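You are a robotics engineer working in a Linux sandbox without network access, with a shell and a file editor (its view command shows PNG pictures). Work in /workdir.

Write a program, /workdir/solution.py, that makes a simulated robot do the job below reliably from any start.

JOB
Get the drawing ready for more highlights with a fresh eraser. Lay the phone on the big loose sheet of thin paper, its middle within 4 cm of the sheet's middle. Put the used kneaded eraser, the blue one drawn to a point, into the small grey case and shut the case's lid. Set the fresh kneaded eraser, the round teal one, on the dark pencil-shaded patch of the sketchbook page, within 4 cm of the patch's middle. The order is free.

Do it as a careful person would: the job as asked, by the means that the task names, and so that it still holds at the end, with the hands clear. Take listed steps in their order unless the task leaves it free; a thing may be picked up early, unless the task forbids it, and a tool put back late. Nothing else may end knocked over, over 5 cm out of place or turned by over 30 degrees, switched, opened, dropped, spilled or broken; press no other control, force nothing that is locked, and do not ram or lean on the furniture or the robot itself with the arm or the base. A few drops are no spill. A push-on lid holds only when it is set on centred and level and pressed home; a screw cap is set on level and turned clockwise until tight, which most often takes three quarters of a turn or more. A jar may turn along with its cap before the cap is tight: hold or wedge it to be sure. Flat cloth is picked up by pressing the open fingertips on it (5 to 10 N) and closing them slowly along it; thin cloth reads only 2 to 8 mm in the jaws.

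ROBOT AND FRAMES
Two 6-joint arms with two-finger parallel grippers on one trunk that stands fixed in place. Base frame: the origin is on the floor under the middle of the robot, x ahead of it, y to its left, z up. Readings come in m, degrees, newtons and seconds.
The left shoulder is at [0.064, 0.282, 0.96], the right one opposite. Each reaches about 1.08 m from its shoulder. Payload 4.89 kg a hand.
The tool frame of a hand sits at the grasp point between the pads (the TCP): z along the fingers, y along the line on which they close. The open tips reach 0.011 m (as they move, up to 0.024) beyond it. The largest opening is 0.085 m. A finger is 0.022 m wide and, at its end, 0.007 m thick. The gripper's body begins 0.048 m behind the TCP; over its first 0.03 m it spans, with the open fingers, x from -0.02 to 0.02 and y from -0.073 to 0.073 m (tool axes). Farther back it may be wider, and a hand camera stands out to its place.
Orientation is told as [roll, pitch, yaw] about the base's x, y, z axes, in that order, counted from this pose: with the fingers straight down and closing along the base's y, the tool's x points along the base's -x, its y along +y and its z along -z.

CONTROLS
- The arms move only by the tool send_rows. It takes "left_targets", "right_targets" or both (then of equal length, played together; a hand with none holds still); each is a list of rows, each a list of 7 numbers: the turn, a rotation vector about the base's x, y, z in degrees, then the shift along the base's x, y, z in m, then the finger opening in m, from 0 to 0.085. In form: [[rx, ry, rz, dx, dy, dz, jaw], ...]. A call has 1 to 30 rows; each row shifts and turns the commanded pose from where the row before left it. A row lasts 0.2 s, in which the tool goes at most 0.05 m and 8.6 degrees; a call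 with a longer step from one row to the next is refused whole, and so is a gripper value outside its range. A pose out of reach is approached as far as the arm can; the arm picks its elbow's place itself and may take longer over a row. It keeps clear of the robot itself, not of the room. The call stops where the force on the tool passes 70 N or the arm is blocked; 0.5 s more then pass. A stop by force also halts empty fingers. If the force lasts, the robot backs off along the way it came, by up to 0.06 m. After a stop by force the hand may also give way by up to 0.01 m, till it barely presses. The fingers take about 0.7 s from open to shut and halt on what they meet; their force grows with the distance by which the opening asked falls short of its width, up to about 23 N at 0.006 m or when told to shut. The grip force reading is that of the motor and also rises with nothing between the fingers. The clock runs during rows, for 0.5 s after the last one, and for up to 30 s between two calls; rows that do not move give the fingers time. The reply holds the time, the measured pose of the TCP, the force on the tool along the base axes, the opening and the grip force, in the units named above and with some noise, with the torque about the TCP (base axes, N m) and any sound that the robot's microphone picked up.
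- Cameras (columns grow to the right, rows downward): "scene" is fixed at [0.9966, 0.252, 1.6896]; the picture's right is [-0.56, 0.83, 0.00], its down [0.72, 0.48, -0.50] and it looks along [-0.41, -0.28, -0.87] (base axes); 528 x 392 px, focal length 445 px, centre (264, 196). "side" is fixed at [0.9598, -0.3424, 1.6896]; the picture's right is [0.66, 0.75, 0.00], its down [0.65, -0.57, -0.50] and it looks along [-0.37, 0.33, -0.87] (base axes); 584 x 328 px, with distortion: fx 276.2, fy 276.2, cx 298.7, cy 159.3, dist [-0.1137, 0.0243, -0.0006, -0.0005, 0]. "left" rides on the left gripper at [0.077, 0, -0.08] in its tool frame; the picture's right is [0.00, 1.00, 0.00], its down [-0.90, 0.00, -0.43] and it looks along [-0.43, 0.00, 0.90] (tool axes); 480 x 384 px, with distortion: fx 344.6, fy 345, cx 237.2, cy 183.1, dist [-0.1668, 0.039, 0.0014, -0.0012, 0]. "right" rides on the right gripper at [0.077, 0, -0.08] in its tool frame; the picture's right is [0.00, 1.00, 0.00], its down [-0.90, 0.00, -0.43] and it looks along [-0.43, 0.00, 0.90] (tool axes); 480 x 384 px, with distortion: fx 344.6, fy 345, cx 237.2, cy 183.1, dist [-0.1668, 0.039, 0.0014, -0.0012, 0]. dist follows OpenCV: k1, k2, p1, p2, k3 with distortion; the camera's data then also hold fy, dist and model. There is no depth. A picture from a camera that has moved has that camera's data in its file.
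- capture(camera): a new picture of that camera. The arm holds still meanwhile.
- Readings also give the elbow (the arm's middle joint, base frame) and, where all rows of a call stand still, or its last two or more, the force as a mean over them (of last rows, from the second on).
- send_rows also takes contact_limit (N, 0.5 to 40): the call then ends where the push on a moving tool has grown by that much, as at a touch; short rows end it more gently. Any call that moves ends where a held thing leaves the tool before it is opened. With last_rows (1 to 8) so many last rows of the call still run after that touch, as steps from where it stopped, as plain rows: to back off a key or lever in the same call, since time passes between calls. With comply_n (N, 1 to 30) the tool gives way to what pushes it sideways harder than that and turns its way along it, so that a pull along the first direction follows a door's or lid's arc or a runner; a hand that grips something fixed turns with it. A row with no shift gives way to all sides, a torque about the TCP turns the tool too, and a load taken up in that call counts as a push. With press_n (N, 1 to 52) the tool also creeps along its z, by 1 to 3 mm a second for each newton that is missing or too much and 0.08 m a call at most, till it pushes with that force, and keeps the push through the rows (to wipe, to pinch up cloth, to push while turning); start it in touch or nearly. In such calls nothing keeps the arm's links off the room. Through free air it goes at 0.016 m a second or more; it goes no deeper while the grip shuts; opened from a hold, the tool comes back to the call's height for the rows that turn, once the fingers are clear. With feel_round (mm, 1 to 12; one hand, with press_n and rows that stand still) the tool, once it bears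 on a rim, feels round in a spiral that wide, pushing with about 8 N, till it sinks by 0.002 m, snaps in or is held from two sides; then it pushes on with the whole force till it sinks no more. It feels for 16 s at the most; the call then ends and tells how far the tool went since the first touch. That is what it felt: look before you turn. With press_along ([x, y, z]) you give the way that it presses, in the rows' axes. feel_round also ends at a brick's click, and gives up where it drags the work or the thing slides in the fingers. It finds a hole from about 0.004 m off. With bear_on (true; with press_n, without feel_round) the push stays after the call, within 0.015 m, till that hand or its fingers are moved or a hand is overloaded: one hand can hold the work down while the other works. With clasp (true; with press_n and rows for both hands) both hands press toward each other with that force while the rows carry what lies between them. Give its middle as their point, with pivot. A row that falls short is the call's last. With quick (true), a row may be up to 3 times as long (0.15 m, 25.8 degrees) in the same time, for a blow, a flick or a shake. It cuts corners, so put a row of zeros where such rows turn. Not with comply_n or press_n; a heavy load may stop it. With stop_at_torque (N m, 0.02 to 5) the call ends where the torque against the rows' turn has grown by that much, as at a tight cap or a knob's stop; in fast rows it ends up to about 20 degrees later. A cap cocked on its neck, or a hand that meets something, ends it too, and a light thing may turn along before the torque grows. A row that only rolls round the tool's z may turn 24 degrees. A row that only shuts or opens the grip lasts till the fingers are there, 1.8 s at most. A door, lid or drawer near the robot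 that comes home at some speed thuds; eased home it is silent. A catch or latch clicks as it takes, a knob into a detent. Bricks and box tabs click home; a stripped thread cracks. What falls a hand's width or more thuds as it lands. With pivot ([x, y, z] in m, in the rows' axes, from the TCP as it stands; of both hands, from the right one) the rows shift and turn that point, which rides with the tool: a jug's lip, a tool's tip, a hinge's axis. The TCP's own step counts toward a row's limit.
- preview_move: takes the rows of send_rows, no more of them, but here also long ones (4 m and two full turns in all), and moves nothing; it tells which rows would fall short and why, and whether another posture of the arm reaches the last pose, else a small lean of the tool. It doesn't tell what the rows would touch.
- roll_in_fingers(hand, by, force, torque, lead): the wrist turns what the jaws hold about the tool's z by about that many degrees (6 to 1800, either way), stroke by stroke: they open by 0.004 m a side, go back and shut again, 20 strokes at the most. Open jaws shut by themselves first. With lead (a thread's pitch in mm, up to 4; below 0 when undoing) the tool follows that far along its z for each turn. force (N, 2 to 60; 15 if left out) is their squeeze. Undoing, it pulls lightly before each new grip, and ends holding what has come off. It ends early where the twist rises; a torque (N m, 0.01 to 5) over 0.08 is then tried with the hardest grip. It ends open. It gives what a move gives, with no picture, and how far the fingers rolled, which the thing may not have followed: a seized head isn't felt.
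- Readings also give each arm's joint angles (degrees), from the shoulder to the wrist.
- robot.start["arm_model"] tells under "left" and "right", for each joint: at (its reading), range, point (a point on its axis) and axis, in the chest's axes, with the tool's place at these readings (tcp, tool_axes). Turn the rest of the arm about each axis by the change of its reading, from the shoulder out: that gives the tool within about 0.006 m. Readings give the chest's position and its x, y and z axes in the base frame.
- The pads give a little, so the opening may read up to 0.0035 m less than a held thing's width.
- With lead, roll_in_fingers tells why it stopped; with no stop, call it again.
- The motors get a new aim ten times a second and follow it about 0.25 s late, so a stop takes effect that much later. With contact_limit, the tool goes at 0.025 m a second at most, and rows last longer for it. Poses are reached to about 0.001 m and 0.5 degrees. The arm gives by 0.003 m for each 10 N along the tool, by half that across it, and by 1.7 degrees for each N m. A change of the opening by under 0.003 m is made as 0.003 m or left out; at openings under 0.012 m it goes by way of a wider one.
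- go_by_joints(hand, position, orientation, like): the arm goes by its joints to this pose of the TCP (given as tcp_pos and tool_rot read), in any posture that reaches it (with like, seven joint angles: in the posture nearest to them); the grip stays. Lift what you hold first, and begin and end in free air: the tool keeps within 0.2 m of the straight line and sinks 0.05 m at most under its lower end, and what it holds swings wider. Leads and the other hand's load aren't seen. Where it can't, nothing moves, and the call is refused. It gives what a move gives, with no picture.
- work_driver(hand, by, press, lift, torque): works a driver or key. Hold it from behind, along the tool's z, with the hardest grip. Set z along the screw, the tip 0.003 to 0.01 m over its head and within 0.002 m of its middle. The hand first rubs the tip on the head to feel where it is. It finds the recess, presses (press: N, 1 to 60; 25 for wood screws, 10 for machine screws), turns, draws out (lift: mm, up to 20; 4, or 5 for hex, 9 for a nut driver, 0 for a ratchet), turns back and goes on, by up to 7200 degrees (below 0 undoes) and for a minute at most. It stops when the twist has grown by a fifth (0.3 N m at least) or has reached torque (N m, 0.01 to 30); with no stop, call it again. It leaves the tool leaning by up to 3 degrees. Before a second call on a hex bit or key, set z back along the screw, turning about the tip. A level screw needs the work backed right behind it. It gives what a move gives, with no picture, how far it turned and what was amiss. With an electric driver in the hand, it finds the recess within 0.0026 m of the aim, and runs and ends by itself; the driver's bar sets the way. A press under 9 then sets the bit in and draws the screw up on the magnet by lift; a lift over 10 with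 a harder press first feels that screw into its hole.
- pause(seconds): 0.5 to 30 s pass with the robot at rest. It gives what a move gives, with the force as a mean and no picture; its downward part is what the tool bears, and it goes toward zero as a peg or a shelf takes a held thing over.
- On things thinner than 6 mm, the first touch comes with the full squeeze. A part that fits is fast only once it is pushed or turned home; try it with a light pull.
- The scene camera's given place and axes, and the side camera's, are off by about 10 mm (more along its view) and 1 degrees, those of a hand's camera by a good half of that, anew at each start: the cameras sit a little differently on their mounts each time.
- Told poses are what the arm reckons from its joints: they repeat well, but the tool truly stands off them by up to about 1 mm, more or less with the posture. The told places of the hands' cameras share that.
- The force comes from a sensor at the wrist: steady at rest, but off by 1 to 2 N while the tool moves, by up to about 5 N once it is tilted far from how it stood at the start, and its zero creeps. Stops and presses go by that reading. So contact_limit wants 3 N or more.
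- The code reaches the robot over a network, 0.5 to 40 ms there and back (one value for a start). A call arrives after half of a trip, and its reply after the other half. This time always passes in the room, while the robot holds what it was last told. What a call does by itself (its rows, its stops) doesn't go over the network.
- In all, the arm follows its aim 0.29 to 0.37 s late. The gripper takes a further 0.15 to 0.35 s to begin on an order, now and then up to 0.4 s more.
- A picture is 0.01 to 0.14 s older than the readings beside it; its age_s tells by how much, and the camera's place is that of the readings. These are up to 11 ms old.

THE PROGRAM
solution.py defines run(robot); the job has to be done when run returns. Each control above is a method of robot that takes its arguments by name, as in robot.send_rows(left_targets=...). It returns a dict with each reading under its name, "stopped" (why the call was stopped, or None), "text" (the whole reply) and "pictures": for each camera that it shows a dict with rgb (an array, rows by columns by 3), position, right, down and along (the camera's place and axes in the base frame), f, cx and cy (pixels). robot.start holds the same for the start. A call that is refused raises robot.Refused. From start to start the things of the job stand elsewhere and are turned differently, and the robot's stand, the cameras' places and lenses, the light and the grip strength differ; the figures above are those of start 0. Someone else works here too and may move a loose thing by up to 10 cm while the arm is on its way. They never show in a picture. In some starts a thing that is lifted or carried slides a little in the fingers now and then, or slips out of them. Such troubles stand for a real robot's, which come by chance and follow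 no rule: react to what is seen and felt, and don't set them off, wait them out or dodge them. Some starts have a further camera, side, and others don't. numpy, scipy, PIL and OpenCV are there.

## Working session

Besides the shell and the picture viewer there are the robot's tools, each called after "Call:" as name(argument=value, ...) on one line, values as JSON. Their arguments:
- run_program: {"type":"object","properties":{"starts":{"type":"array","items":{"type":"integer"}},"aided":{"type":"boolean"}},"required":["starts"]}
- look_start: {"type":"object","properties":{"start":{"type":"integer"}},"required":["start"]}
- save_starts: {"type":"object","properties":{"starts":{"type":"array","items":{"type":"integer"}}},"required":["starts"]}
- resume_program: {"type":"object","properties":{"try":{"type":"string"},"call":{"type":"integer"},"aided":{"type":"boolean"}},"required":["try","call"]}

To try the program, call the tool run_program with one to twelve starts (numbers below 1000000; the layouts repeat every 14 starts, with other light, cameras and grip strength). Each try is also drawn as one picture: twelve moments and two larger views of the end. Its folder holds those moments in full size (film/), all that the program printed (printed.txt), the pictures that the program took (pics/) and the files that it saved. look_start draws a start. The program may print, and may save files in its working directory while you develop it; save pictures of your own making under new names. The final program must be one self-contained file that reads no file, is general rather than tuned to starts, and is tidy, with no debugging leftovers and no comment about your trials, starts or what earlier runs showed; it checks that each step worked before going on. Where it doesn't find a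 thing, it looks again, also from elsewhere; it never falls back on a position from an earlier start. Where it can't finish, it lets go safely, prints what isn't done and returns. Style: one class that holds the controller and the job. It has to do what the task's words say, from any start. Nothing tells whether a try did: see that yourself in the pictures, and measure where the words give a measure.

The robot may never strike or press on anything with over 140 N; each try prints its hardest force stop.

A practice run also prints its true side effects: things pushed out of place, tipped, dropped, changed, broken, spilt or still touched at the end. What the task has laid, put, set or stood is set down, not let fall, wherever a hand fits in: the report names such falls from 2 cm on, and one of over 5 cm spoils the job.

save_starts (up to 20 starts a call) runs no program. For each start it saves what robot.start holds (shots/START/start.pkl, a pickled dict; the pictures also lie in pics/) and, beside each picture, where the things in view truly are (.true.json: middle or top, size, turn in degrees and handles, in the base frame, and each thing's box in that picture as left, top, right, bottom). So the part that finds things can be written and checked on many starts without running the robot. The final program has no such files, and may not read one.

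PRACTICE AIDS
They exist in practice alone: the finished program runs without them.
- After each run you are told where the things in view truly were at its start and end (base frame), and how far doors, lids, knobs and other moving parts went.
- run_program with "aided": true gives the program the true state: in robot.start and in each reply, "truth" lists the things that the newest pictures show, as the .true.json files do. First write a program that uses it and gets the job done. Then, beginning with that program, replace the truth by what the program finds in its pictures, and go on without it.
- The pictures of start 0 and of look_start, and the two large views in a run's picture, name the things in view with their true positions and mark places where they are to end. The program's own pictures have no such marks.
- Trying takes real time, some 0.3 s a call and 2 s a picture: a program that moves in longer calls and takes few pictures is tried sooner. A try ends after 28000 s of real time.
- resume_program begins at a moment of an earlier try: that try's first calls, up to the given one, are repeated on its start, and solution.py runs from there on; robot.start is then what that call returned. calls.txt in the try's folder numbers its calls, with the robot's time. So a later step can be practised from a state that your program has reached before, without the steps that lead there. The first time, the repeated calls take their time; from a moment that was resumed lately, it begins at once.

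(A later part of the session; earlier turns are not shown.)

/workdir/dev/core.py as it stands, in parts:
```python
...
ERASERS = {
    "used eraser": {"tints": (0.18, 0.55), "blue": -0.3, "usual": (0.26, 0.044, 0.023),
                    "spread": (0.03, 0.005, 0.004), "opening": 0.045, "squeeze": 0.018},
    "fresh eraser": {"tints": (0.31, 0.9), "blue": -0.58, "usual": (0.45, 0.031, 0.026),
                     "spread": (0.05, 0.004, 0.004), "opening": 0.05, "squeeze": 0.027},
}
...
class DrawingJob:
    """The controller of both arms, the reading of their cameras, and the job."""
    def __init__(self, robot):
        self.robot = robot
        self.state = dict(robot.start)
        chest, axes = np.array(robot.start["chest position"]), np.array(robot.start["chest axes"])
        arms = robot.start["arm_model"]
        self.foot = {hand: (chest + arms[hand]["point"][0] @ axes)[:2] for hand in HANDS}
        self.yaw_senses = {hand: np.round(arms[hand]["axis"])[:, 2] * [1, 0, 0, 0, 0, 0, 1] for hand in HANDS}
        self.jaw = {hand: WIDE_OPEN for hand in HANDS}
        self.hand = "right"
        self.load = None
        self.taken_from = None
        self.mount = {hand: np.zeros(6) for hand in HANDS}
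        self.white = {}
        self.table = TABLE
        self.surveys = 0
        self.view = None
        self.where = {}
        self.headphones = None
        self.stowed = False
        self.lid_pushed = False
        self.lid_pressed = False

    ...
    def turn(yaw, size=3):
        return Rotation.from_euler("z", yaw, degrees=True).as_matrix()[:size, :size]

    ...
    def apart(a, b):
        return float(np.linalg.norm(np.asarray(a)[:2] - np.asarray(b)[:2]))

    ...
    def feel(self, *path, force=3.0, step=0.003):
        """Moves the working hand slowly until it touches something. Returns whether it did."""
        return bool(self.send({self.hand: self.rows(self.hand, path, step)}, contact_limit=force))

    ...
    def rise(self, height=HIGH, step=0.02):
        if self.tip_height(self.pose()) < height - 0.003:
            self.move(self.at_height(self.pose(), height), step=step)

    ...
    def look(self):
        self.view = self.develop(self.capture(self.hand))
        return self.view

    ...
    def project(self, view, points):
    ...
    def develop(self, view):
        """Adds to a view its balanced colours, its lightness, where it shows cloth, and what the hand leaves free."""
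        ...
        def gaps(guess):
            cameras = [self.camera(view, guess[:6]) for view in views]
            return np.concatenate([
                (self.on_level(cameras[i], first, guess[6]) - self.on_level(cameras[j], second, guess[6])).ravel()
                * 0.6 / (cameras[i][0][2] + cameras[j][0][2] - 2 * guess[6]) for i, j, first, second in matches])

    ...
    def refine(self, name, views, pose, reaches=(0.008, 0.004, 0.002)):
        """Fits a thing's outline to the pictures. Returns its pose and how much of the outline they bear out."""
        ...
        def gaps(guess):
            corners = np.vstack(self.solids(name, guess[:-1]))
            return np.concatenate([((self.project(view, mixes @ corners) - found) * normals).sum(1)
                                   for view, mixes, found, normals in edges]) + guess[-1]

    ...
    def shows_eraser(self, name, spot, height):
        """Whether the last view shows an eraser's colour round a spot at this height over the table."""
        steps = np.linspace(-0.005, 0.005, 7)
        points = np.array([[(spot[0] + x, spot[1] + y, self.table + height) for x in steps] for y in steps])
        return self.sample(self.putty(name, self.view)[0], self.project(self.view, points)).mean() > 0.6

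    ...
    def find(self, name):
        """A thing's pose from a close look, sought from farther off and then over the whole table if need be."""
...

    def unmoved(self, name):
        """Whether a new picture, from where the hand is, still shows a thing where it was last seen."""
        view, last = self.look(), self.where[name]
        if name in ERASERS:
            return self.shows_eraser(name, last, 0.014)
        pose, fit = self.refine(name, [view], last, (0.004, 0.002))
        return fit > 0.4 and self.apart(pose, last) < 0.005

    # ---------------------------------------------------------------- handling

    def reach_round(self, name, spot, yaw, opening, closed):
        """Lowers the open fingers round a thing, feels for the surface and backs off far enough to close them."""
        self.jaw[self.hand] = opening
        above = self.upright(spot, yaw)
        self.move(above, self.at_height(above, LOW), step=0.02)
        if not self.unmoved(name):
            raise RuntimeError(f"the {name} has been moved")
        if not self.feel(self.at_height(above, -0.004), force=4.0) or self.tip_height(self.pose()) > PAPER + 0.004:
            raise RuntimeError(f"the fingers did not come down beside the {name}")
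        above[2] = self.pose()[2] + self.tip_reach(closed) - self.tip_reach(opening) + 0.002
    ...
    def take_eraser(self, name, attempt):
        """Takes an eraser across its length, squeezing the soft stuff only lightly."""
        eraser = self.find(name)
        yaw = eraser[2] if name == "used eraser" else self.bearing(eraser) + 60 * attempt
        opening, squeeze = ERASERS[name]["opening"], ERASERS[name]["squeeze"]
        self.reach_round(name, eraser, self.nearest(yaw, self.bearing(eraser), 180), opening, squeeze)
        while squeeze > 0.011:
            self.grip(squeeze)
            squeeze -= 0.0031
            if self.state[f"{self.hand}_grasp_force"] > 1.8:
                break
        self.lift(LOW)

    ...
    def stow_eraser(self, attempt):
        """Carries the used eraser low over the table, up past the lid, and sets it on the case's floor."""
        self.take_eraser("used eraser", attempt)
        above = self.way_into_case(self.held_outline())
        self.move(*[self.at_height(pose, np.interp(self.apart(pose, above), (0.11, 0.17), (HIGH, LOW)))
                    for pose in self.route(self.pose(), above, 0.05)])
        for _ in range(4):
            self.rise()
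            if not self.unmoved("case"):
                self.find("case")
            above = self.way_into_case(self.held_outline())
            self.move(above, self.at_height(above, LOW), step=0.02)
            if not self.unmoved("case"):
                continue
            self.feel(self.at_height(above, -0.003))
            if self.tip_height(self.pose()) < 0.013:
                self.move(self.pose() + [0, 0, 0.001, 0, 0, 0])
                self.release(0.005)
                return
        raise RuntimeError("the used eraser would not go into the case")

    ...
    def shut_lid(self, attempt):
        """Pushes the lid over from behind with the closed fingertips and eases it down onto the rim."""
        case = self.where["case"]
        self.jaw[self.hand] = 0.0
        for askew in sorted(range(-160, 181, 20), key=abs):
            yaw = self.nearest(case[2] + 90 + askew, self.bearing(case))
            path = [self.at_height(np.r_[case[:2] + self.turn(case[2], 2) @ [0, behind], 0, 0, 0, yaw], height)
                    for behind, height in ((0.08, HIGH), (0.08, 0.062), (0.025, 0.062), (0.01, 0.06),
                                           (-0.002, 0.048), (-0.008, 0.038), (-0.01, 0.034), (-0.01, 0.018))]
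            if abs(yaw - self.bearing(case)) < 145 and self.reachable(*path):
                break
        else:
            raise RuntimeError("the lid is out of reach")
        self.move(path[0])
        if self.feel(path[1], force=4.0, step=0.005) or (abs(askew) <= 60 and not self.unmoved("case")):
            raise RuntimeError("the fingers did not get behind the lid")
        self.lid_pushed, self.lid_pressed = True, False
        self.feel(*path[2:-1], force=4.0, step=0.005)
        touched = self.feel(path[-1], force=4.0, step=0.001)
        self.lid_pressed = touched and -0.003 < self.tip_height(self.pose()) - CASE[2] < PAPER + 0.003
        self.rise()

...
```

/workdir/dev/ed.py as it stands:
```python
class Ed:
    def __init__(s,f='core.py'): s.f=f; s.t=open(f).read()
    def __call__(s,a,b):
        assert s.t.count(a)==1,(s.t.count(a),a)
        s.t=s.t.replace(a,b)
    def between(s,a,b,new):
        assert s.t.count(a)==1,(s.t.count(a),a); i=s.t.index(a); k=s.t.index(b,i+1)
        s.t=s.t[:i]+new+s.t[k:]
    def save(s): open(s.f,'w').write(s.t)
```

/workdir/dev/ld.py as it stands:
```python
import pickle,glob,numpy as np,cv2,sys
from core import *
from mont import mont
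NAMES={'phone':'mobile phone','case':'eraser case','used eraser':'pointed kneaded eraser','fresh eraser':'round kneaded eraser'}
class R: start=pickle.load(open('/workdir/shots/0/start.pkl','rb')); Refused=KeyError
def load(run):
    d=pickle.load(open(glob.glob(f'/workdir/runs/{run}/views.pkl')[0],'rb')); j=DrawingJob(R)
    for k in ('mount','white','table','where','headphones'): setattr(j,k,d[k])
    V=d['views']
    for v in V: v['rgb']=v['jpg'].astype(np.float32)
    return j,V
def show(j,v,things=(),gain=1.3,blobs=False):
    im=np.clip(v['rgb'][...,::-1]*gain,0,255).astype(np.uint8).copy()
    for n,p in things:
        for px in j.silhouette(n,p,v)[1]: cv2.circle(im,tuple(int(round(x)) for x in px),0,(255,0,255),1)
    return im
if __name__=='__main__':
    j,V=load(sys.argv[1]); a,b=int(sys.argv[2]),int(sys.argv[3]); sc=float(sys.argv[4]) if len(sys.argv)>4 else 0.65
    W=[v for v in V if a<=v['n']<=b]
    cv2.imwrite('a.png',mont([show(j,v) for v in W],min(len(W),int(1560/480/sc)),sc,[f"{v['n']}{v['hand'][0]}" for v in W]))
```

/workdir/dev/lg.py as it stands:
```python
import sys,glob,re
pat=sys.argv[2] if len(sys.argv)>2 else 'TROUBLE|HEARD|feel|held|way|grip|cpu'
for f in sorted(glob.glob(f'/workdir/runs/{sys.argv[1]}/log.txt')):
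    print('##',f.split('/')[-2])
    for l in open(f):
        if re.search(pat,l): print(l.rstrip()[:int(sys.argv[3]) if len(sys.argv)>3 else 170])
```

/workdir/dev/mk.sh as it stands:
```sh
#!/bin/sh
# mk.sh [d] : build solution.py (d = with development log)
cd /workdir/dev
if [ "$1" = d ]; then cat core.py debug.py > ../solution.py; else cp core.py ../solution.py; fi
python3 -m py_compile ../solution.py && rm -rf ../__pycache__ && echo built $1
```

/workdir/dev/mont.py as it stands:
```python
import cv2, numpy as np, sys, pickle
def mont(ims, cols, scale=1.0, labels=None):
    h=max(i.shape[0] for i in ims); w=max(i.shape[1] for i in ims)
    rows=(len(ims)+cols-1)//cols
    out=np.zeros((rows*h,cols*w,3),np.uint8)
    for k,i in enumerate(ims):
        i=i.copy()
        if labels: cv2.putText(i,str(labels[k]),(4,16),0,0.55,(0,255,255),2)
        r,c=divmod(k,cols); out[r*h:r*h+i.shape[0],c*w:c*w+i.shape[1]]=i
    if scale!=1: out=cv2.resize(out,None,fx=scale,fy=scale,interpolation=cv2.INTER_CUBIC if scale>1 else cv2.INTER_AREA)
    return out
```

Call:
run_program(starts=[0,6,13,21,9,2], aided=true)

```text
start 0: the program ran to its end; ended at 227 s after 172 calls; force stops 0; side effects: none; picture: runs/014_start0/film.png
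truly, at the start (base frame, m): mobile phone middle [0.563, -0.118, 0.771], turned -87.0 degrees; sketchbook middle [0.679, -0.126, 0.763], turned -86.0 degrees; pointed kneaded eraser middle [0.57, -0.249, 0.772]; eraser case middle [0.413, 0.1, 0.773], turned 1.0 degrees; eraser case lid middle [0.412, 0.142, 0.812], turned to 120.0 degrees (shut 0.0, open 120.0); round kneaded eraser middle [0.846, 0.178, 0.769]; headphones power key middle [0.652, 0.211, 0.831], slid to -0.0 (shut 0.0, open 0.001); plain ear cup middle [0.58, 0.199, 0.801], turned to 0.0 degrees (shut 0.0, open 95.0); folding headphones middle [0.618, 0.212, 0.784], turned -90.0 degrees; keyed ear cup middle [0.672, 0.22, 0.8], turned to 0.0 degrees (shut 0.0, open 95.0); phone volume key middle [0.605, -0.154, 0.771], slid to -0.0 (shut 0.0, open 0.001); phone power key middle [0.577, -0.155, 0.771], slid to -0.0 (shut 0.0, open 0.001); clear wrapper middle [0.852, 0.183, 0.761], its own corners [[0.836, 0.202, 0.76], [0.827, 0.164, 0.76], [0.869, 0.165, 0.761], [0.874, 0.206, 0.762]], 100% lying open; thin paper sheet middle [0.671, -0.07, 0.765], its own corners [[0.454, 0.067, 0.764], [0.457, -0.211, 0.765], [0.895, -0.206, 0.765], [0.864, 0.071, 0.765]], 100% lying open; wooden tool tray middle [0.85, 0.53, 0.769], turned -90.0 degrees
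truly, at the end (base frame, m): mobile phone middle [0.673, -0.07, 0.771], turned -87.0 degrees; sketchbook middle [0.679, -0.126, 0.763], turned -86.0 degrees; pointed kneaded eraser middle [0.413, 0.101, 0.769]; eraser case middle [0.413, 0.1, 0.773], turned 1.0 degrees; eraser case lid middle [0.413, 0.097, 0.787], turned to -0.0 degrees (shut 0.0, open 120.0); round kneaded eraser middle [0.576, -0.251, 0.775]; folding headphones middle [0.618, 0.212, 0.784], turned -90.0 degrees; plain ear cup middle [0.58, 0.199, 0.801], turned to 0.0 degrees (shut 0.0, open 95.0)
truly, parts that move: eraser case lid turns from 0 (shut) to 120 (open) degrees: 120 at the start, -0 to 120 on the way, -0 at the end; headphones power key slides from 0 (shut) to 1 (open) mm: -0 at the start, -0 to -0 on the way, -0 at the end; plain ear cup turns from 0 (shut) to 95 (open) degrees: 0 at the start, 0 to 0 on the way, 0 at the end; keyed ear cup turns from 0 (shut) to 95 (open) degrees: 0 at the start, 0 to 0 on the way, 0 at the end; phone volume key slides from 0 (shut) to 1 (open) mm: -0 at the start, -0 to -0 on the way, -0 at the end; phone power key slides from 0 (shut) to 1 (open) mm: -0 at the start, -0 to -0 on the way, -0 at the end
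Setback: the phone is not between the fingers
Setback: the phone is not between the fingers
Setback: the phone is not between the fingers
All done.

start 6: the program ran to its end; ended at 191 s after 141 calls; force stops 0; side effects: none; picture: runs/014_start6/film.png
truly, at the start (base frame, m): mobile phone middle [0.683, -0.009, 0.771], turned 177.0 degrees; sketchbook middle [0.661, -0.123, 0.763], turned 177.0 degrees; pointed kneaded eraser middle [0.551, 0.0, 0.772]; eraser case middle [0.25, -0.072, 0.773], turned 43.0 degrees; eraser case lid middle [0.221, -0.041, 0.812], turned to 120.0 degrees (shut 0.0, open 120.0); round kneaded eraser middle [0.846, 0.179, 0.769]; headphones power key middle [0.652, 0.211, 0.831], slid to -0.0 (shut 0.0, open 0.001); plain ear cup middle [0.58, 0.199, 0.801], turned to 0.0 degrees (shut 0.0, open 95.0); white eraser chip middle [0.616, 0.152, 0.762], turned -90.0 degrees; folding headphones middle [0.618, 0.212, 0.784], turned -90.0 degrees; keyed ear cup middle [0.672, 0.221, 0.8], turned to 0.0 degrees (shut 0.0, open 95.0); phone power key middle [0.643, -0.019, 0.771], slid to -0.0 (shut 0.0, open 0.001); phone volume key middle [0.642, -0.046, 0.771], slid to -0.0 (shut 0.0, open 0.001); sketchbook cover middle [0.628, -0.552, 0.755], turned to -2.0 degrees (shut 180.0, open 0.0); thin paper sheet middle [0.717, -0.122, 0.765], its own corners [[0.879, 0.078, 0.764], [0.603, 0.108, 0.765], [0.555, -0.328, 0.765], [0.834, -0.33, 0.765]], 100% lying open; clear wrapper middle [0.852, 0.183, 0.761], its own corners [[0.836, 0.202, 0.76], [0.827, 0.164, 0.76], [0.869, 0.165, 0.761], [0.873, 0.206, 0.762]], 100% lying open
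truly, at the end (base frame, m): mobile phone middle [0.717, -0.124, 0.771], turned 176.0 degrees; sketchbook middle [0.661, -0.123, 0.763], turned 177.0 degrees; pointed kneaded eraser middle [0.249, -0.073, 0.769]; eraser case middle [0.251, -0.073, 0.773], turned 43.0 degrees; eraser case lid middle [0.252, -0.074, 0.787], turned to -0.0 degrees (shut 0.0, open 120.0); round kneaded eraser middle [0.55, -0.005, 0.775]; sketchbook cover middle [0.628, -0.552, 0.755], turned to -2.0 degrees (shut 180.0, open 0.0); folding headphones middle [0.618, 0.212, 0.784], turned -90.0 degrees; plain ear cup middle [0.58, 0.199, 0.801], turned to 0.0 degrees (shut 0.0, open 95.0)
truly, parts that move: eraser case lid turns from 0 (shut) to 120 (open) degrees: 120 at the start, -0 to 120 on the way, -0 at the end; headphones power key slides from 0 (shut) to 1 (open) mm: -0 at the start, -0 to -0 on the way, -0 at the end; plain ear cup turns from 0 (shut) to 95 (open) degrees: 0 at the start, 0 to 0 on the way, 0 at the end; keyed ear cup turns from 0 (shut) to 95 (open) degrees: 0 at the start, 0 to 0 on the way, 0 at the end; phone power key slides from 0 (shut) to 1 (open) mm: -0 at the start, -0 to -0 on the way, -0 at the end; phone volume key slides from 0 (shut) to 1 (open) mm: -0 at the start, -0 to -0 on the way, -0 at the end; sketchbook cover turns from 180 (shut) to 0 (open) degrees: -2 at the start, -2 to -2 on the way, -2 at the end
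Setback: the phone is not between the fingers
All done.

start 13: the program ran to its end; ended at 189 s after 140 calls; force stops 0; side effects: none; picture: runs/014_start13/film.png
truly, at the start (base frame, m): mobile phone middle [0.699, -0.134, 0.771], turned -91.0 degrees; sketchbook middle [0.814, -0.151, 0.763], turned -91.0 degrees; pointed kneaded eraser middle [0.695, -0.266, 0.772]; eraser case middle [0.429, -0.174, 0.773], turned -45.0 degrees; eraser case lid middle [0.459, -0.144, 0.812], turned to 120.0 degrees (shut 0.0, open 120.0); round kneaded eraser middle [0.896, 0.129, 0.769]; headphones power key middle [0.702, 0.161, 0.831], slid to -0.0 (shut 0.0, open 0.001); plain ear cup middle [0.63, 0.149, 0.801], turned to 0.0 degrees (shut 0.0, open 95.0); white eraser chip middle [0.666, 0.102, 0.762], turned -90.0 degrees; keyed ear cup middle [0.722, 0.171, 0.8], turned to 0.0 degrees (shut 0.0, open 95.0); folding headphones middle [0.668, 0.162, 0.784], turned -90.0 degrees; thin paper sheet middle [0.81, -0.095, 0.765], its own corners [[0.604, 0.059, 0.764], [0.585, -0.218, 0.765], [1.022, -0.249, 0.765], [1.014, 0.03, 0.765]], 100% lying open; clear wrapper middle [0.902, 0.133, 0.761], its own corners [[0.886, 0.152, 0.76], [0.877, 0.114, 0.76], [0.919, 0.115, 0.761], [0.923, 0.156, 0.762]], 100% lying open; plain wooden pencil middle [0.939, 0.074, 0.763], turned 175.0 degrees
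truly, at the end (base frame, m): mobile phone middle [0.813, -0.094, 0.771], turned -91.0 degrees; sketchbook middle [0.814, -0.151, 0.763], turned -91.0 degrees; pointed kneaded eraser middle [0.431, -0.173, 0.769]; eraser case middle [0.429, -0.174, 0.773], turned -45.0 degrees; eraser case lid middle [0.427, -0.176, 0.787], turned to -0.0 degrees (shut 0.0, open 120.0); round kneaded eraser middle [0.704, -0.269, 0.774]
truly, parts that move: eraser case lid turns from 0 (shut) to 120 (open) degrees: 120 at the start, -0 to 120 on the way, -0 at the end; headphones power key slides from 0 (shut) to 1 (open) mm: -0 at the start, -0 to -0 on the way, -0 at the end; plain ear cup turns from 0 (shut) to 95 (open) degrees: 0 at the start, 0 to 0 on the way, 0 at the end; keyed ear cup turns from 0 (shut) to 95 (open) degrees: 0 at the start, 0 to 0 on the way, 0 at the end; phone power key slides from 0 (shut) to 1 (open) mm: -0 at the start, -0 to -0 on the way, -0 at the end; phone volume key slides from 0 (shut) to 1 (open) mm: -0 at the start, -0 to -0 on the way, -0 at the end
All done.

start 21: the program ran to its end; ended at 210 s after 150 calls; force stops 0; side effects: none; picture: runs/014_start21/film.png
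truly, at the start (base frame, m): mobile phone middle [0.699, -0.084, 0.771], turned -91.0 degrees; sketchbook middle [0.814, -0.101, 0.763], turned -91.0 degrees; pointed kneaded eraser middle [0.695, -0.216, 0.772]; eraser case middle [0.352, 0.109, 0.773], turned -159.0 degrees; eraser case lid middle [0.367, 0.07, 0.812], turned to 120.0 degrees (shut 0.0, open 120.0); round kneaded eraser middle [0.896, 0.179, 0.769]; plain ear cup middle [0.63, 0.199, 0.801], turned to 0.0 degrees (shut 0.0, open 95.0); headphones power key middle [0.702, 0.211, 0.831], slid to -0.0 (shut 0.0, open 0.001); folding headphones middle [0.668, 0.212, 0.784], turned -90.0 degrees; white eraser chip middle [0.666, 0.152, 0.762], turned -90.0 degrees; keyed ear cup middle [0.722, 0.221, 0.8], turned to 0.0 degrees (shut 0.0, open 95.0); thin paper sheet middle [0.81, -0.045, 0.765], its own corners [[0.604, 0.109, 0.764], [0.585, -0.168, 0.765], [1.022, -0.199, 0.765], [1.014, 0.08, 0.765]], 100% lying open; clear wrapper middle [0.902, 0.183, 0.761], its own corners [[0.886, 0.202, 0.76], [0.877, 0.164, 0.76], [0.919, 0.165, 0.761], [0.923, 0.206, 0.762]], 100% lying open
truly, at the end (base frame, m): mobile phone middle [0.813, -0.046, 0.771], turned -91.0 degrees; sketchbook middle [0.814, -0.101, 0.763], turned -91.0 degrees; pointed kneaded eraser middle [0.351, 0.108, 0.769]; eraser case middle [0.352, 0.11, 0.773], turned -159.0 degrees; eraser case lid middle [0.351, 0.112, 0.787], turned to -0.0 degrees (shut 0.0, open 120.0); round kneaded eraser middle [0.701, -0.22, 0.774]
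truly, parts that move: eraser case lid turns from 0 (shut) to 120 (open) degrees: 120 at the start, -0 to 120 on the way, -0 at the end; plain ear cup turns from 0 (shut) to 95 (open) degrees: 0 at the start, 0 to 0 on the way, 0 at the end; headphones power key slides from 0 (shut) to 1 (open) mm: -0 at the start, -0 to -0 on the way, -0 at the end; keyed ear cup turns from 0 (shut) to 95 (open) degrees: 0 at the start, 0 to 0 on the way, 0 at the end; phone power key slides from 0 (shut) to 1 (open) mm: -0 at the start, -0 to -0 on the way, -0 at the end; phone volume key slides from 0 (shut) to 1 (open) mm: -0 at the start, -0 to -0 on the way, -0 at the end
Setback: the phone is not between the fingers
All done.

start 9: the program ran to its end; ended at 195 s after 136 calls; force stops 0; side effects: none; picture: runs/014_start9/film.png
truly, at the start (base frame, m): mobile phone middle [0.649, -0.034, 0.771], turned -91.0 degrees; sketchbook middle [0.764, -0.051, 0.763], turned -91.0 degrees; pointed kneaded eraser middle [0.645, -0.166, 0.772]; eraser case middle [0.281, -0.158, 0.773], turned 143.0 degrees; eraser case lid middle [0.256, -0.192, 0.812], turned to 120.0 degrees (shut 0.0, open 120.0); round kneaded eraser middle [0.846, 0.228, 0.769]; headphones power key middle [0.652, 0.261, 0.831], slid to -0.0 (shut 0.0, open 0.001); plain ear cup middle [0.58, 0.249, 0.801], turned to 0.0 degrees (shut 0.0, open 95.0); white eraser chip middle [0.616, 0.202, 0.762], turned -90.0 degrees; keyed ear cup middle [0.672, 0.27, 0.8], turned to 0.0 degrees (shut 0.0, open 95.0); folding headphones middle [0.618, 0.262, 0.784], turned -90.0 degrees; phone power key middle [0.66, -0.073, 0.771], slid to -0.0 (shut 0.0, open 0.001); phone volume key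 middle [0.688, -0.074, 0.771], slid to -0.0 (shut 0.0, open 0.001); thin paper sheet middle [0.76, 0.005, 0.765], its own corners [[0.555, 0.158, 0.764], [0.535, -0.118, 0.765], [0.972, -0.149, 0.765], [0.964, 0.13, 0.765]], 100% lying open; clear wrapper middle [0.852, 0.233, 0.761], its own corners [[0.836, 0.252, 0.76], [0.827, 0.214, 0.76], [0.869, 0.215, 0.761], [0.874, 0.256, 0.762]], 100% lying open
truly, at the end (base frame, m): mobile phone middle [0.763, 0.006, 0.771], turned -91.0 degrees; sketchbook middle [0.764, -0.051, 0.763], turned -91.0 degrees; pointed kneaded eraser middle [0.282, -0.158, 0.769]; eraser case middle [0.281, -0.157, 0.773], turned 143.0 degrees; eraser case lid middle [0.283, -0.155, 0.787], turned to -0.0 degrees (shut 0.0, open 120.0); round kneaded eraser middle [0.65, -0.168, 0.775]; folding headphones middle [0.618, 0.262, 0.784], turned -90.0 degrees; plain ear cup middle [0.58, 0.249, 0.801], turned to 0.0 degrees (shut 0.0, open 95.0); keyed ear cup middle [0.672, 0.27, 0.8], turned to 0.0 degrees (shut 0.0, open 95.0)
truly, parts that move: eraser case lid turns from 0 (shut) to 120 (open) degrees: 120 at the start, -0 to 120 on the way, -0 at the end; headphones power key slides from 0 (shut) to 1 (open) mm: -0 at the start, -0 to -0 on the way, -0 at the end; plain ear cup turns from 0 (shut) to 95 (open) degrees: 0 at the start, 0 to 0 on the way, 0 at the end; keyed ear cup turns from 0 (shut) to 95 (open) degrees: 0 at the start, 0 to 0 on the way, 0 at the end; phone power key slides from 0 (shut) to 1 (open) mm: -0 at the start, -0 to -0 on the way, -0 at the end; phone volume key slides from 0 (shut) to 1 (open) mm: -0 at the start, -0 to -0 on the way, -0 at the end
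All done.

start 2: the program ran to its end; ended at 201 s after 136 calls; force stops 0; side effects: none; picture: runs/014_start2/film.png
truly, at the start (base frame, m): mobile phone middle [0.687, -0.089, 0.771], turned -91.0 degrees; sketchbook middle [0.802, -0.107, 0.763], turned -91.0 degrees; pointed kneaded eraser middle [0.683, -0.221, 0.772]; eraser case middle [0.407, 0.134, 0.773], turned 142.0 degrees; eraser case lid middle [0.381, 0.101, 0.812], turned to 120.0 degrees (shut 0.0, open 120.0); round kneaded eraser middle [0.846, 0.178, 0.769]; headphones power key middle [0.652, 0.211, 0.831], slid to -0.0 (shut 0.0, open 0.001); keyed ear cup middle [0.672, 0.22, 0.8], turned to 0.0 degrees (shut 0.0, open 95.0); folding headphones middle [0.618, 0.212, 0.784], turned -90.0 degrees; plain ear cup middle [0.58, 0.199, 0.801], turned to 0.0 degrees (shut 0.0, open 95.0); wooden tool tray middle [0.85, 0.53, 0.769], turned -90.0 degrees; thin blending stump middle [0.862, 0.53, 0.768], turned -90.0 degrees; white block eraser middle [0.825, 0.57, 0.77], turned -84.0 degrees; clear wrapper middle [0.852, 0.183, 0.761], its own corners [[0.836, 0.202, 0.76], [0.827, 0.164, 0.76], [0.869, 0.165, 0.761], [0.874, 0.206, 0.762]], 100% lying open; phone volume key middle [0.726, -0.128, 0.771], slid to -0.0 (shut 0.0, open 0.001); thick blending stump middle [0.883, 0.53, 0.77], turned -90.0 degrees
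truly, at the end (base frame, m): mobile phone middle [0.8, -0.05, 0.771], turned -92.0 degrees; sketchbook middle [0.802, -0.107, 0.763], turned -91.0 degrees; pointed kneaded eraser middle [0.407, 0.135, 0.769]; eraser case middle [0.408, 0.135, 0.773], turned 142.0 degrees; eraser case lid middle [0.409, 0.137, 0.787], turned to -0.0 degrees (shut 0.0, open 120.0); round kneaded eraser middle [0.689, -0.223, 0.775]; folding headphones middle [0.618, 0.212, 0.784], turned -90.0 degrees; plain ear cup middle [0.58, 0.199, 0.801], turned to 0.0 degrees (shut 0.0, open 95.0)
truly, parts that move: eraser case lid turns from 0 (shut) to 120 (open) degrees: 120 at the start, -0 to 120 on the way, -0 at the end; headphones power key slides from 0 (shut) to 1 (open) mm: -0 at the start, -0 to -0 on the way, -0 at the end; keyed ear cup turns from 0 (shut) to 95 (open) degrees: 0 at the start, 0 to 0 on the way, 0 at the end; plain ear cup turns from 0 (shut) to 95 (open) degrees: 0 at the start, 0 to 0 on the way, 0 at the end; phone volume key slides from 0 (shut) to 1 (open) mm: -0 at the start, -0 to -0 on the way, -0 at the end; phone power key slides from 0 (shut) to 1 (open) mm: -0 at the start, -0 to -0 on the way, -0 at the end
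All done.
```

```bash
cd /workdir/dev; python3 lg.py '014*' 'unmoved phone' 110; python3 lg.py '014*' 'HEARD|held|unmoved case|cpu' 110 | awk '{$1="";$2="";print}' | head -48
```

```text
## 014_start0
 102.9 #77 unmoved phone True q 0.53 d [-0.3 0.5] [-0.2] err [0.4 0.7] 0.3
 107.7 #80 unmoved phone False q 0.35 d [-0.3 -0.1] [-0.2] err [0.5 0.1] 0.4
 117.2 #90 unmoved phone True q 0.55 d [-0.3 0.5] [-0.3] err [0.3 0.7] 0.3
 122.1 #93 unmoved phone False q 0.37 d [-0.1 0.2] [-0.2] err [0.5 0.3] 0.4
 131.7 #103 unmoved phone True q 0.54 d [-0.5 0.2] [-0.1] err [0.4 0.6] 0.3
 136.4 #106 unmoved phone False q 0.38 d [0.5 -0.2] [-0.2] err [1.5 0.3] 0.2
 145.9 #116 unmoved phone True q 0.54 d [-0.5 0.8] [-0.2] err [0.2 0.5] 0.3
 150.8 #119 unmoved phone True q 0.44 d [-0.4 0.4] [-0.0] err [0.3 0.1] 0.4
## 014_start13
 102.9 #77 unmoved phone True q 0.58 d [1.1 0.0] [-0.7] err [2.2 0.3] -0.8
 107.8 #80 unmoved phone True q 0.57 d [0.3 0.2] [-0.5] err [1.4 0.5] -0.6
## 014_start2
 117.3 #78 unmoved phone True q 0.67 d [0.2 0.1] [0.5] err [0.8 0.1] -0.5
 122.0 #81 unmoved phone True q 0.70 d [0.8 -0.2] [0.7] err [1.3 -0.2] -0.3
## 014_start21
 109.9 #77 unmoved phone True q 0.54 d [0.8 -0.4] [0.4] err [0.2 -1.0] -0.0
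 114.6 #80 unmoved phone False q 0.38 d [0.0 -0.2] [0.1] err [-0.5 -0.9] -0.4
 123.9 #91 unmoved phone True q 0.55 d [0.8 -0.1] [0.2] err [0.1 -1.1] -0.0
 128.8 #94 unmoved phone True q 0.42 d [-0.0 -0.1] [-0.1] err [-0.8 -1.1] -0.3
## 014_start6
 100.8 #76 unmoved phone True q 0.64 d [0.5 1.2] [-0.2] err [-0.6 0.5] -0.7
 105.5 #79 unmoved phone False q 0.66 d [1.1 8.3] [-0.6] err [-0.0 7.6] -1.1
 116.0 #89 unmoved phone True q 0.69 d [0.5 0.5] [-0.5] err [-0.5 0.9] -1.0
 120.7 #92 unmoved phone True q 0.61 d [0.7 4.3] [-0.6] err [-0.3 4.7] -1.1
## 014_start9
 116.3 #79 unmoved phone True q 0.63 d [1.0 0.2] [0.1] err [1.3 0.7] -0.5
 121.0 #82 unmoved phone True q 0.64 d [1.0 0.1] [-0.1] err [1.3 0.5] -0.7
 
  held [-27.3 -7.1][19.7 7.2] F 1.6 true [-0.5 -0.4 -18.4]
  unmoved case True q 0.99 d [0.2 0.4] [0.6 -0.9] err [0.5 0.6] 1.0
  held [-28.8 -8.2][19.6 7.0] F 1.8 true [-1.1 -0.4 -19.0]
  unmoved case True q 0.95 d [0.2 0.7] [-0.1 -0.1] err [0.5 0.9] 0.4
  unmoved case True q 0.99 d [-0.3 -0.3] [-0.1 0.4] err [-0.1 -0.1] 0.4
  HEARD heard: thud
  cpu 16 pictures 53
 
  held [-26.4 -7.2][22.4 7.3] F 0.1 true [0.0 -0.8 -19.7]
  unmoved case True q 0.92 d [-0.5 0.3] [-0.6 -1.4] err [0.9 1.0] -1.0
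  held [-28.3 -8.3][21.6 7.3] F 0.5 true [-0.1 -0.8 -19.6]
  unmoved case True q 0.84 d [0.9 2.7] [-0.3 -3.5] err [2.4 3.4] -0.6
  unmoved case True q 1.00 d [-0.7 -0.0] [-0.1 -0.3] err [0.4 0.7] -0.4
  HEARD heard: thud
  cpu 14 pictures 41
 
  held [-27.4 -7.0][21.1 6.7] F 1.9 true [-0.5 -0.3 -18.4]
  unmoved case True q 0.82 d [-0.8 -0.1] [0.3 2.1] err [0.2 -0.1] 0.0
  held [-27.4 -7.8][22.3 6.4] F 1.5 true [1.3 -0.4 -19.1]
  unmoved case True q 0.69 d [-0.6 0.3] [1.0 -2.0] err [0.4 0.3] 0.7
  unmoved case True q 0.98 d [0.2 0.8] [-0.0 0.5] err [0.8 0.8] -0.2
  HEARD heard: thud
  cpu 14 pictures 41
 
  held [-27.3 -7.5][19.0 7.3] F 1.1 true [-1.0 -0.3 -19.0]
  unmoved case True q 0.86 d [0.1 -0.2] [-0.4 -1.7] err [-0.0 -0.6] -0.2
  held [-27.7 -7.4][18.6 7.4] F 0.9 true [-1.3 -0.9 -18.4]
  unmoved case True q 0.74 d [0.4 -0.6] [0.4 1.5] err [0.2 -0.9] 0.6
  unmoved case True q 0.98 d [0.2 0.5] [0.1 0.2] err [-0.1 -0.2] 0.4
  HEARD heard: thud
  cpu 14 pictures 45
 
  held [-21.4 -7.8][27.2 6.6] F 1.1 true [-0.4 0.6 -18.5]
  unmoved case True q 0.85 d [0.1 0.6] [0.0 6.0] err [-0.5 -0.2] 0.5
  held [-21.0 -6.9][26.9 6.8] F 0.8 true [0.0 0.5 -17.7]
  unmoved case True q 0.76 d [0.2 0.8] [0.0 1.6] err [-0.4 0.0] 0.4
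  unmoved case True q 0.84 d [0.3 0.4] [-0.0 -0.1] err [-0.0 -0.5] 0.4
  HEARD heard: thud
  cpu 14 pictures 45
 
  held [-21.0 -6.8][30.1 6.7] F 2.2 true [0.5 0.1 -18.4]
  unmoved case True q 0.69 d [0.4 -0.7] [-0.1 1.8] err [0.6 0.0] 0.2
  held [-20.4 -6.8][29.2 6.8] F 1.6 true [0.7 -0.1 -18.3]
  unmoved case True q 0.52 d [0.4 -1.2] [0.2 1.2] err [0.7 -0.5] 0.5
  unmoved case True q 0.91 d [0.1 -0.6] [0.2 0.1] err [0.5 0.3] 0.5
  HEARD heard: thud
  cpu 14 pictures 41
```

```bash
cd /workdir/dev; grep -h -B1 -A2 HEARD ../runs/014_start{0,13}/log.txt | cut -c1-90; cat > t_7.py <<'E'
from ld import *
import core
rng=np.random.default_rng(0); np.set_printoptions(precision=2,suppress=True,linewidth=200)
D=[]
for r in sorted(glob.glob('/workdir/runs/014*')):
    j,V=load(r.split('/')[-1])
    for v in V[16:]:
        t=v['T']['mobile phone']
        if j.apart(v['place'],t['centre'])<0.13 and not v['load'] and v['pose'][2]<0.95 and v['opening']>0.08: D.append((j,j.develop(v),np.r_[t['centre'][:2],t['yaw']+90]))
old=DrawingJob.evidence
for label,f in (('0.9',lambda li,lo: np.clip((lo-li)/0.9,0,1)),('0.5',lambda li,lo: np.clip((lo-li)/0.5,0,1)),('0.35',lambda li,lo: np.clip((lo-li)/0.35,0,1))):
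    DrawingJob.evidence=staticmethod(lambda n,li,lo,ci,co: f(li,lo))
    for lo,hi in ((0.7,0.8),(0.8,0.85),(0.85,1)):
        good=[];bad=[];e=[]
        for j,v,p in D:
            if not lo<v['pose'][2]<hi: continue
            pp,q=j.refine('phone',[v],p+[0.001,-0.001,0.3],(0.004,0.002)); good.append(q); e.append(np.abs((pp[:2]-p[:2])@j.turn(p[2],2))*1000)
            for k in range(12):
                a=rng.uniform(0,6.3); d=rng.uniform(0.015,0.08); bad.append(j.refine('phone',[v],p+[d*np.cos(a),d*np.sin(a),rng.uniform(-30,30)*(k%2)],(0.004,0.002))[1])
        print(label,lo,len(good),'good',np.percentile(good,[0,50]),'bad',np.percentile(bad,[50,90,97,100]),'err max',np.max(e,0))
E
python3 t_7.py
```

```text
  87.7 #63 feel False tips 34.0 lean [-0 0] yaw 91 
  87.7 #64 HEARD heard: thud
  89.9 #64 feel True tips 28.8 lean [-0 0] yaw 91 
  91.6 #65 == shut_lid None
--
  87.8 #62 feel False tips 34.4 lean [0 -0] yaw 44 
  87.8 #63 HEARD heard: thud
  90.4 #63 feel True tips 27.7 lean [0 0] yaw 45 
  92.3 #64 == shut_lid None
0.9 0.7 11 good [0.33 0.51] bad [0.09 0.17 0.23 0.52] err max [9.4  1.19]
0.9 0.8 11 good [0.47 0.55] bad [0.12 0.37 0.45 0.54] err max [3.86 1.07]
0.9 0.85 16 good [0.6  0.69] bad [0.11 0.24 0.41 0.47] err max [2.13 2.34]
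0.5 0.7 11 good [0.42 0.6 ] bad [0.11 0.25 0.28 0.54] err max [3.76 1.08]
0.5 0.8 11 good [0.55 0.63] bad [0.16 0.28 0.49 0.55] err max [1.74 1.  ]
0.5 0.85 16 good [0.65 0.81] bad [0.16 0.3  0.46 0.58] err max [2.1  2.19]
0.35 0.7 11 good [0.44 0.6 ] bad [0.13 0.25 0.35 0.57] err max [4.33 1.09]
0.35 0.8 11 good [0.54 0.65] bad [0.17 0.32 0.49 0.59] err max [1.85 1.01]
0.35 0.85 16 good [0.72 0.82] bad [0.19 0.33 0.44 0.56] err max [2.08 2.18]
```

```bash
cd /workdir/dev; python3 - <<'E'
from ed import Ed
rep=Ed()
rep('''        slack = 3.0 if name in ("sheet", "patch") else 0.8
''','')
rep('''            return np.concatenate([((self.project(view, mixes @ corners) - found) * normals).sum(1)
                                   for view, mixes, found, normals in edges]) + guess[-1]
''','''            return np.concatenate([(((self.project(view, mixes @ corners) - found) * normals).sum(1) + guess[-1]) / slack
                                   for view, mixes, found, normals, slack in edges])
''')
rep('gap = gaps(guess) / slack','gap = gaps(guess)')
rep('''                    edges.append((view, mixes[shown], found[shown], normals[shown]))
''','''                    slack = 3.0 if name in ("sheet", "patch") else max(0.8, 0.0006 * scale)
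                    edges.append((view, mixes[shown], found[shown], normals[shown], slack))
''')
rep('(abs(gaps(best)) < 2 * slack)','(abs(gaps(best)) < 2)')
rep('np.clip(step / 0.9, 0, 1)','np.clip(step / 0.6, 0, 1)')
rep.save()
E
sed -i "s/for label,f in .*/for label,f in (('0.6',lambda li,lo: np.clip((lo-li)\/0.6,0,1)),('0.45',lambda li,lo: np.clip((lo-li)\/0.45,0,1))):/" t_7.py; cat >> t_7.py <<'E'
ims=[]
for j,v,p in D:
    if v['pose'][2]<0.8 and len(ims)<3 and v['n'] in (80,79): 
        pp,q=j.refine('phone',[v],p,(0.004,0.002)); ims.append(show(j,v,[('phone',pp)],2.2))
cv2.imwrite('a.png',mont(ims,3,1.05))
E
python3 t_7.py
```

```text
0.6 0.7 11 good [0.66 0.76] bad [0.17 0.28 0.36 0.62] err max [3.64 1.07]
0.6 0.8 11 good [0.69 0.81] bad [0.21 0.5  0.63 0.69] err max [2.38 0.95]
0.6 0.85 16 good [0.68 0.81] bad [0.15 0.3  0.48 0.55] err max [2.08 2.21]
0.45 0.7 11 good [0.7 0.8] bad [0.18 0.3  0.53 0.66] err max [3.95 1.05]
0.45 0.8 11 good [0.76 0.85] bad [0.22 0.35 0.62 0.72] err max [1.99 0.91]
0.45 0.85 16 good [0.73 0.83] bad [0.17 0.32 0.47 0.58] err max [2.06 2.15]
```

View /workdir/dev/a.png

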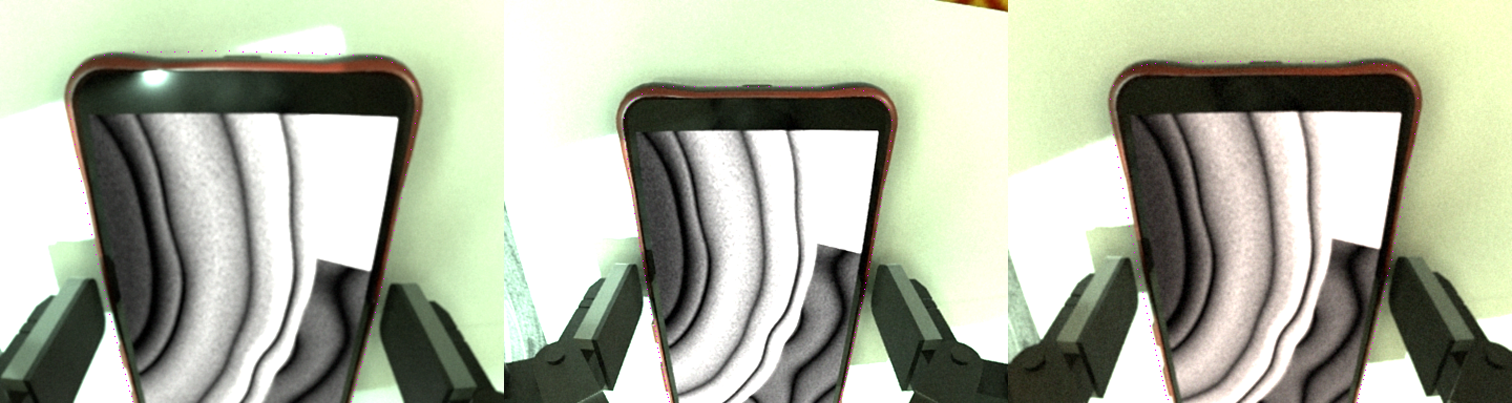

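```bash
cd /workdir/dev; python3 - <<'E'
from ed import Ed
rep=Ed()
rep.between('    def unmoved(self','    # ---------------------------------------------------------------- handling','''    def unmoved(self, name):
        """Whether a new picture, from where the hand is, still shows a thing where it was last seen.

        The fingers and their shadow can spoil that picture, so its doubt no longer counts
        once a close look has found the thing in the same place again.
        """
        view, last = self.look(), self.where[name]
        if name in ERASERS:
            shown = self.shows_eraser(name, last, 0.014)
        else:
            pose, fit = self.refine(name, [view], last, (0.004, 0.002))
            shown = fit > 0.5 and self.apart(pose, last) < 0.006
        doubted = self.doubted.get(name, last)
        if shown or (doubted is not last and self.apart(doubted, last) < 0.003):
            return True
        self.doubted[name] = last
        return False

''')
rep('''        self.where = {}
''','''        self.where = {}
        self.doubted = {}
''')
rep('''        for _ in range(4):
            self.rise()
            if not self.unmoved("case"):
                self.find("case")
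''','''        for retry in range(4):
            if retry or not self.unmoved("case"):
                self.find("case")
''')
rep('touched = self.feel(path[-1], force=4.0, step=0.001)','touched = self.feel(path[-1], force=4.0, step=0.0005)')
rep('''grasp_force"] > 1.8:''','''grasp_force"] > 2.0:''')
rep.save()
E
./mk.sh d
```

```text
built d
```

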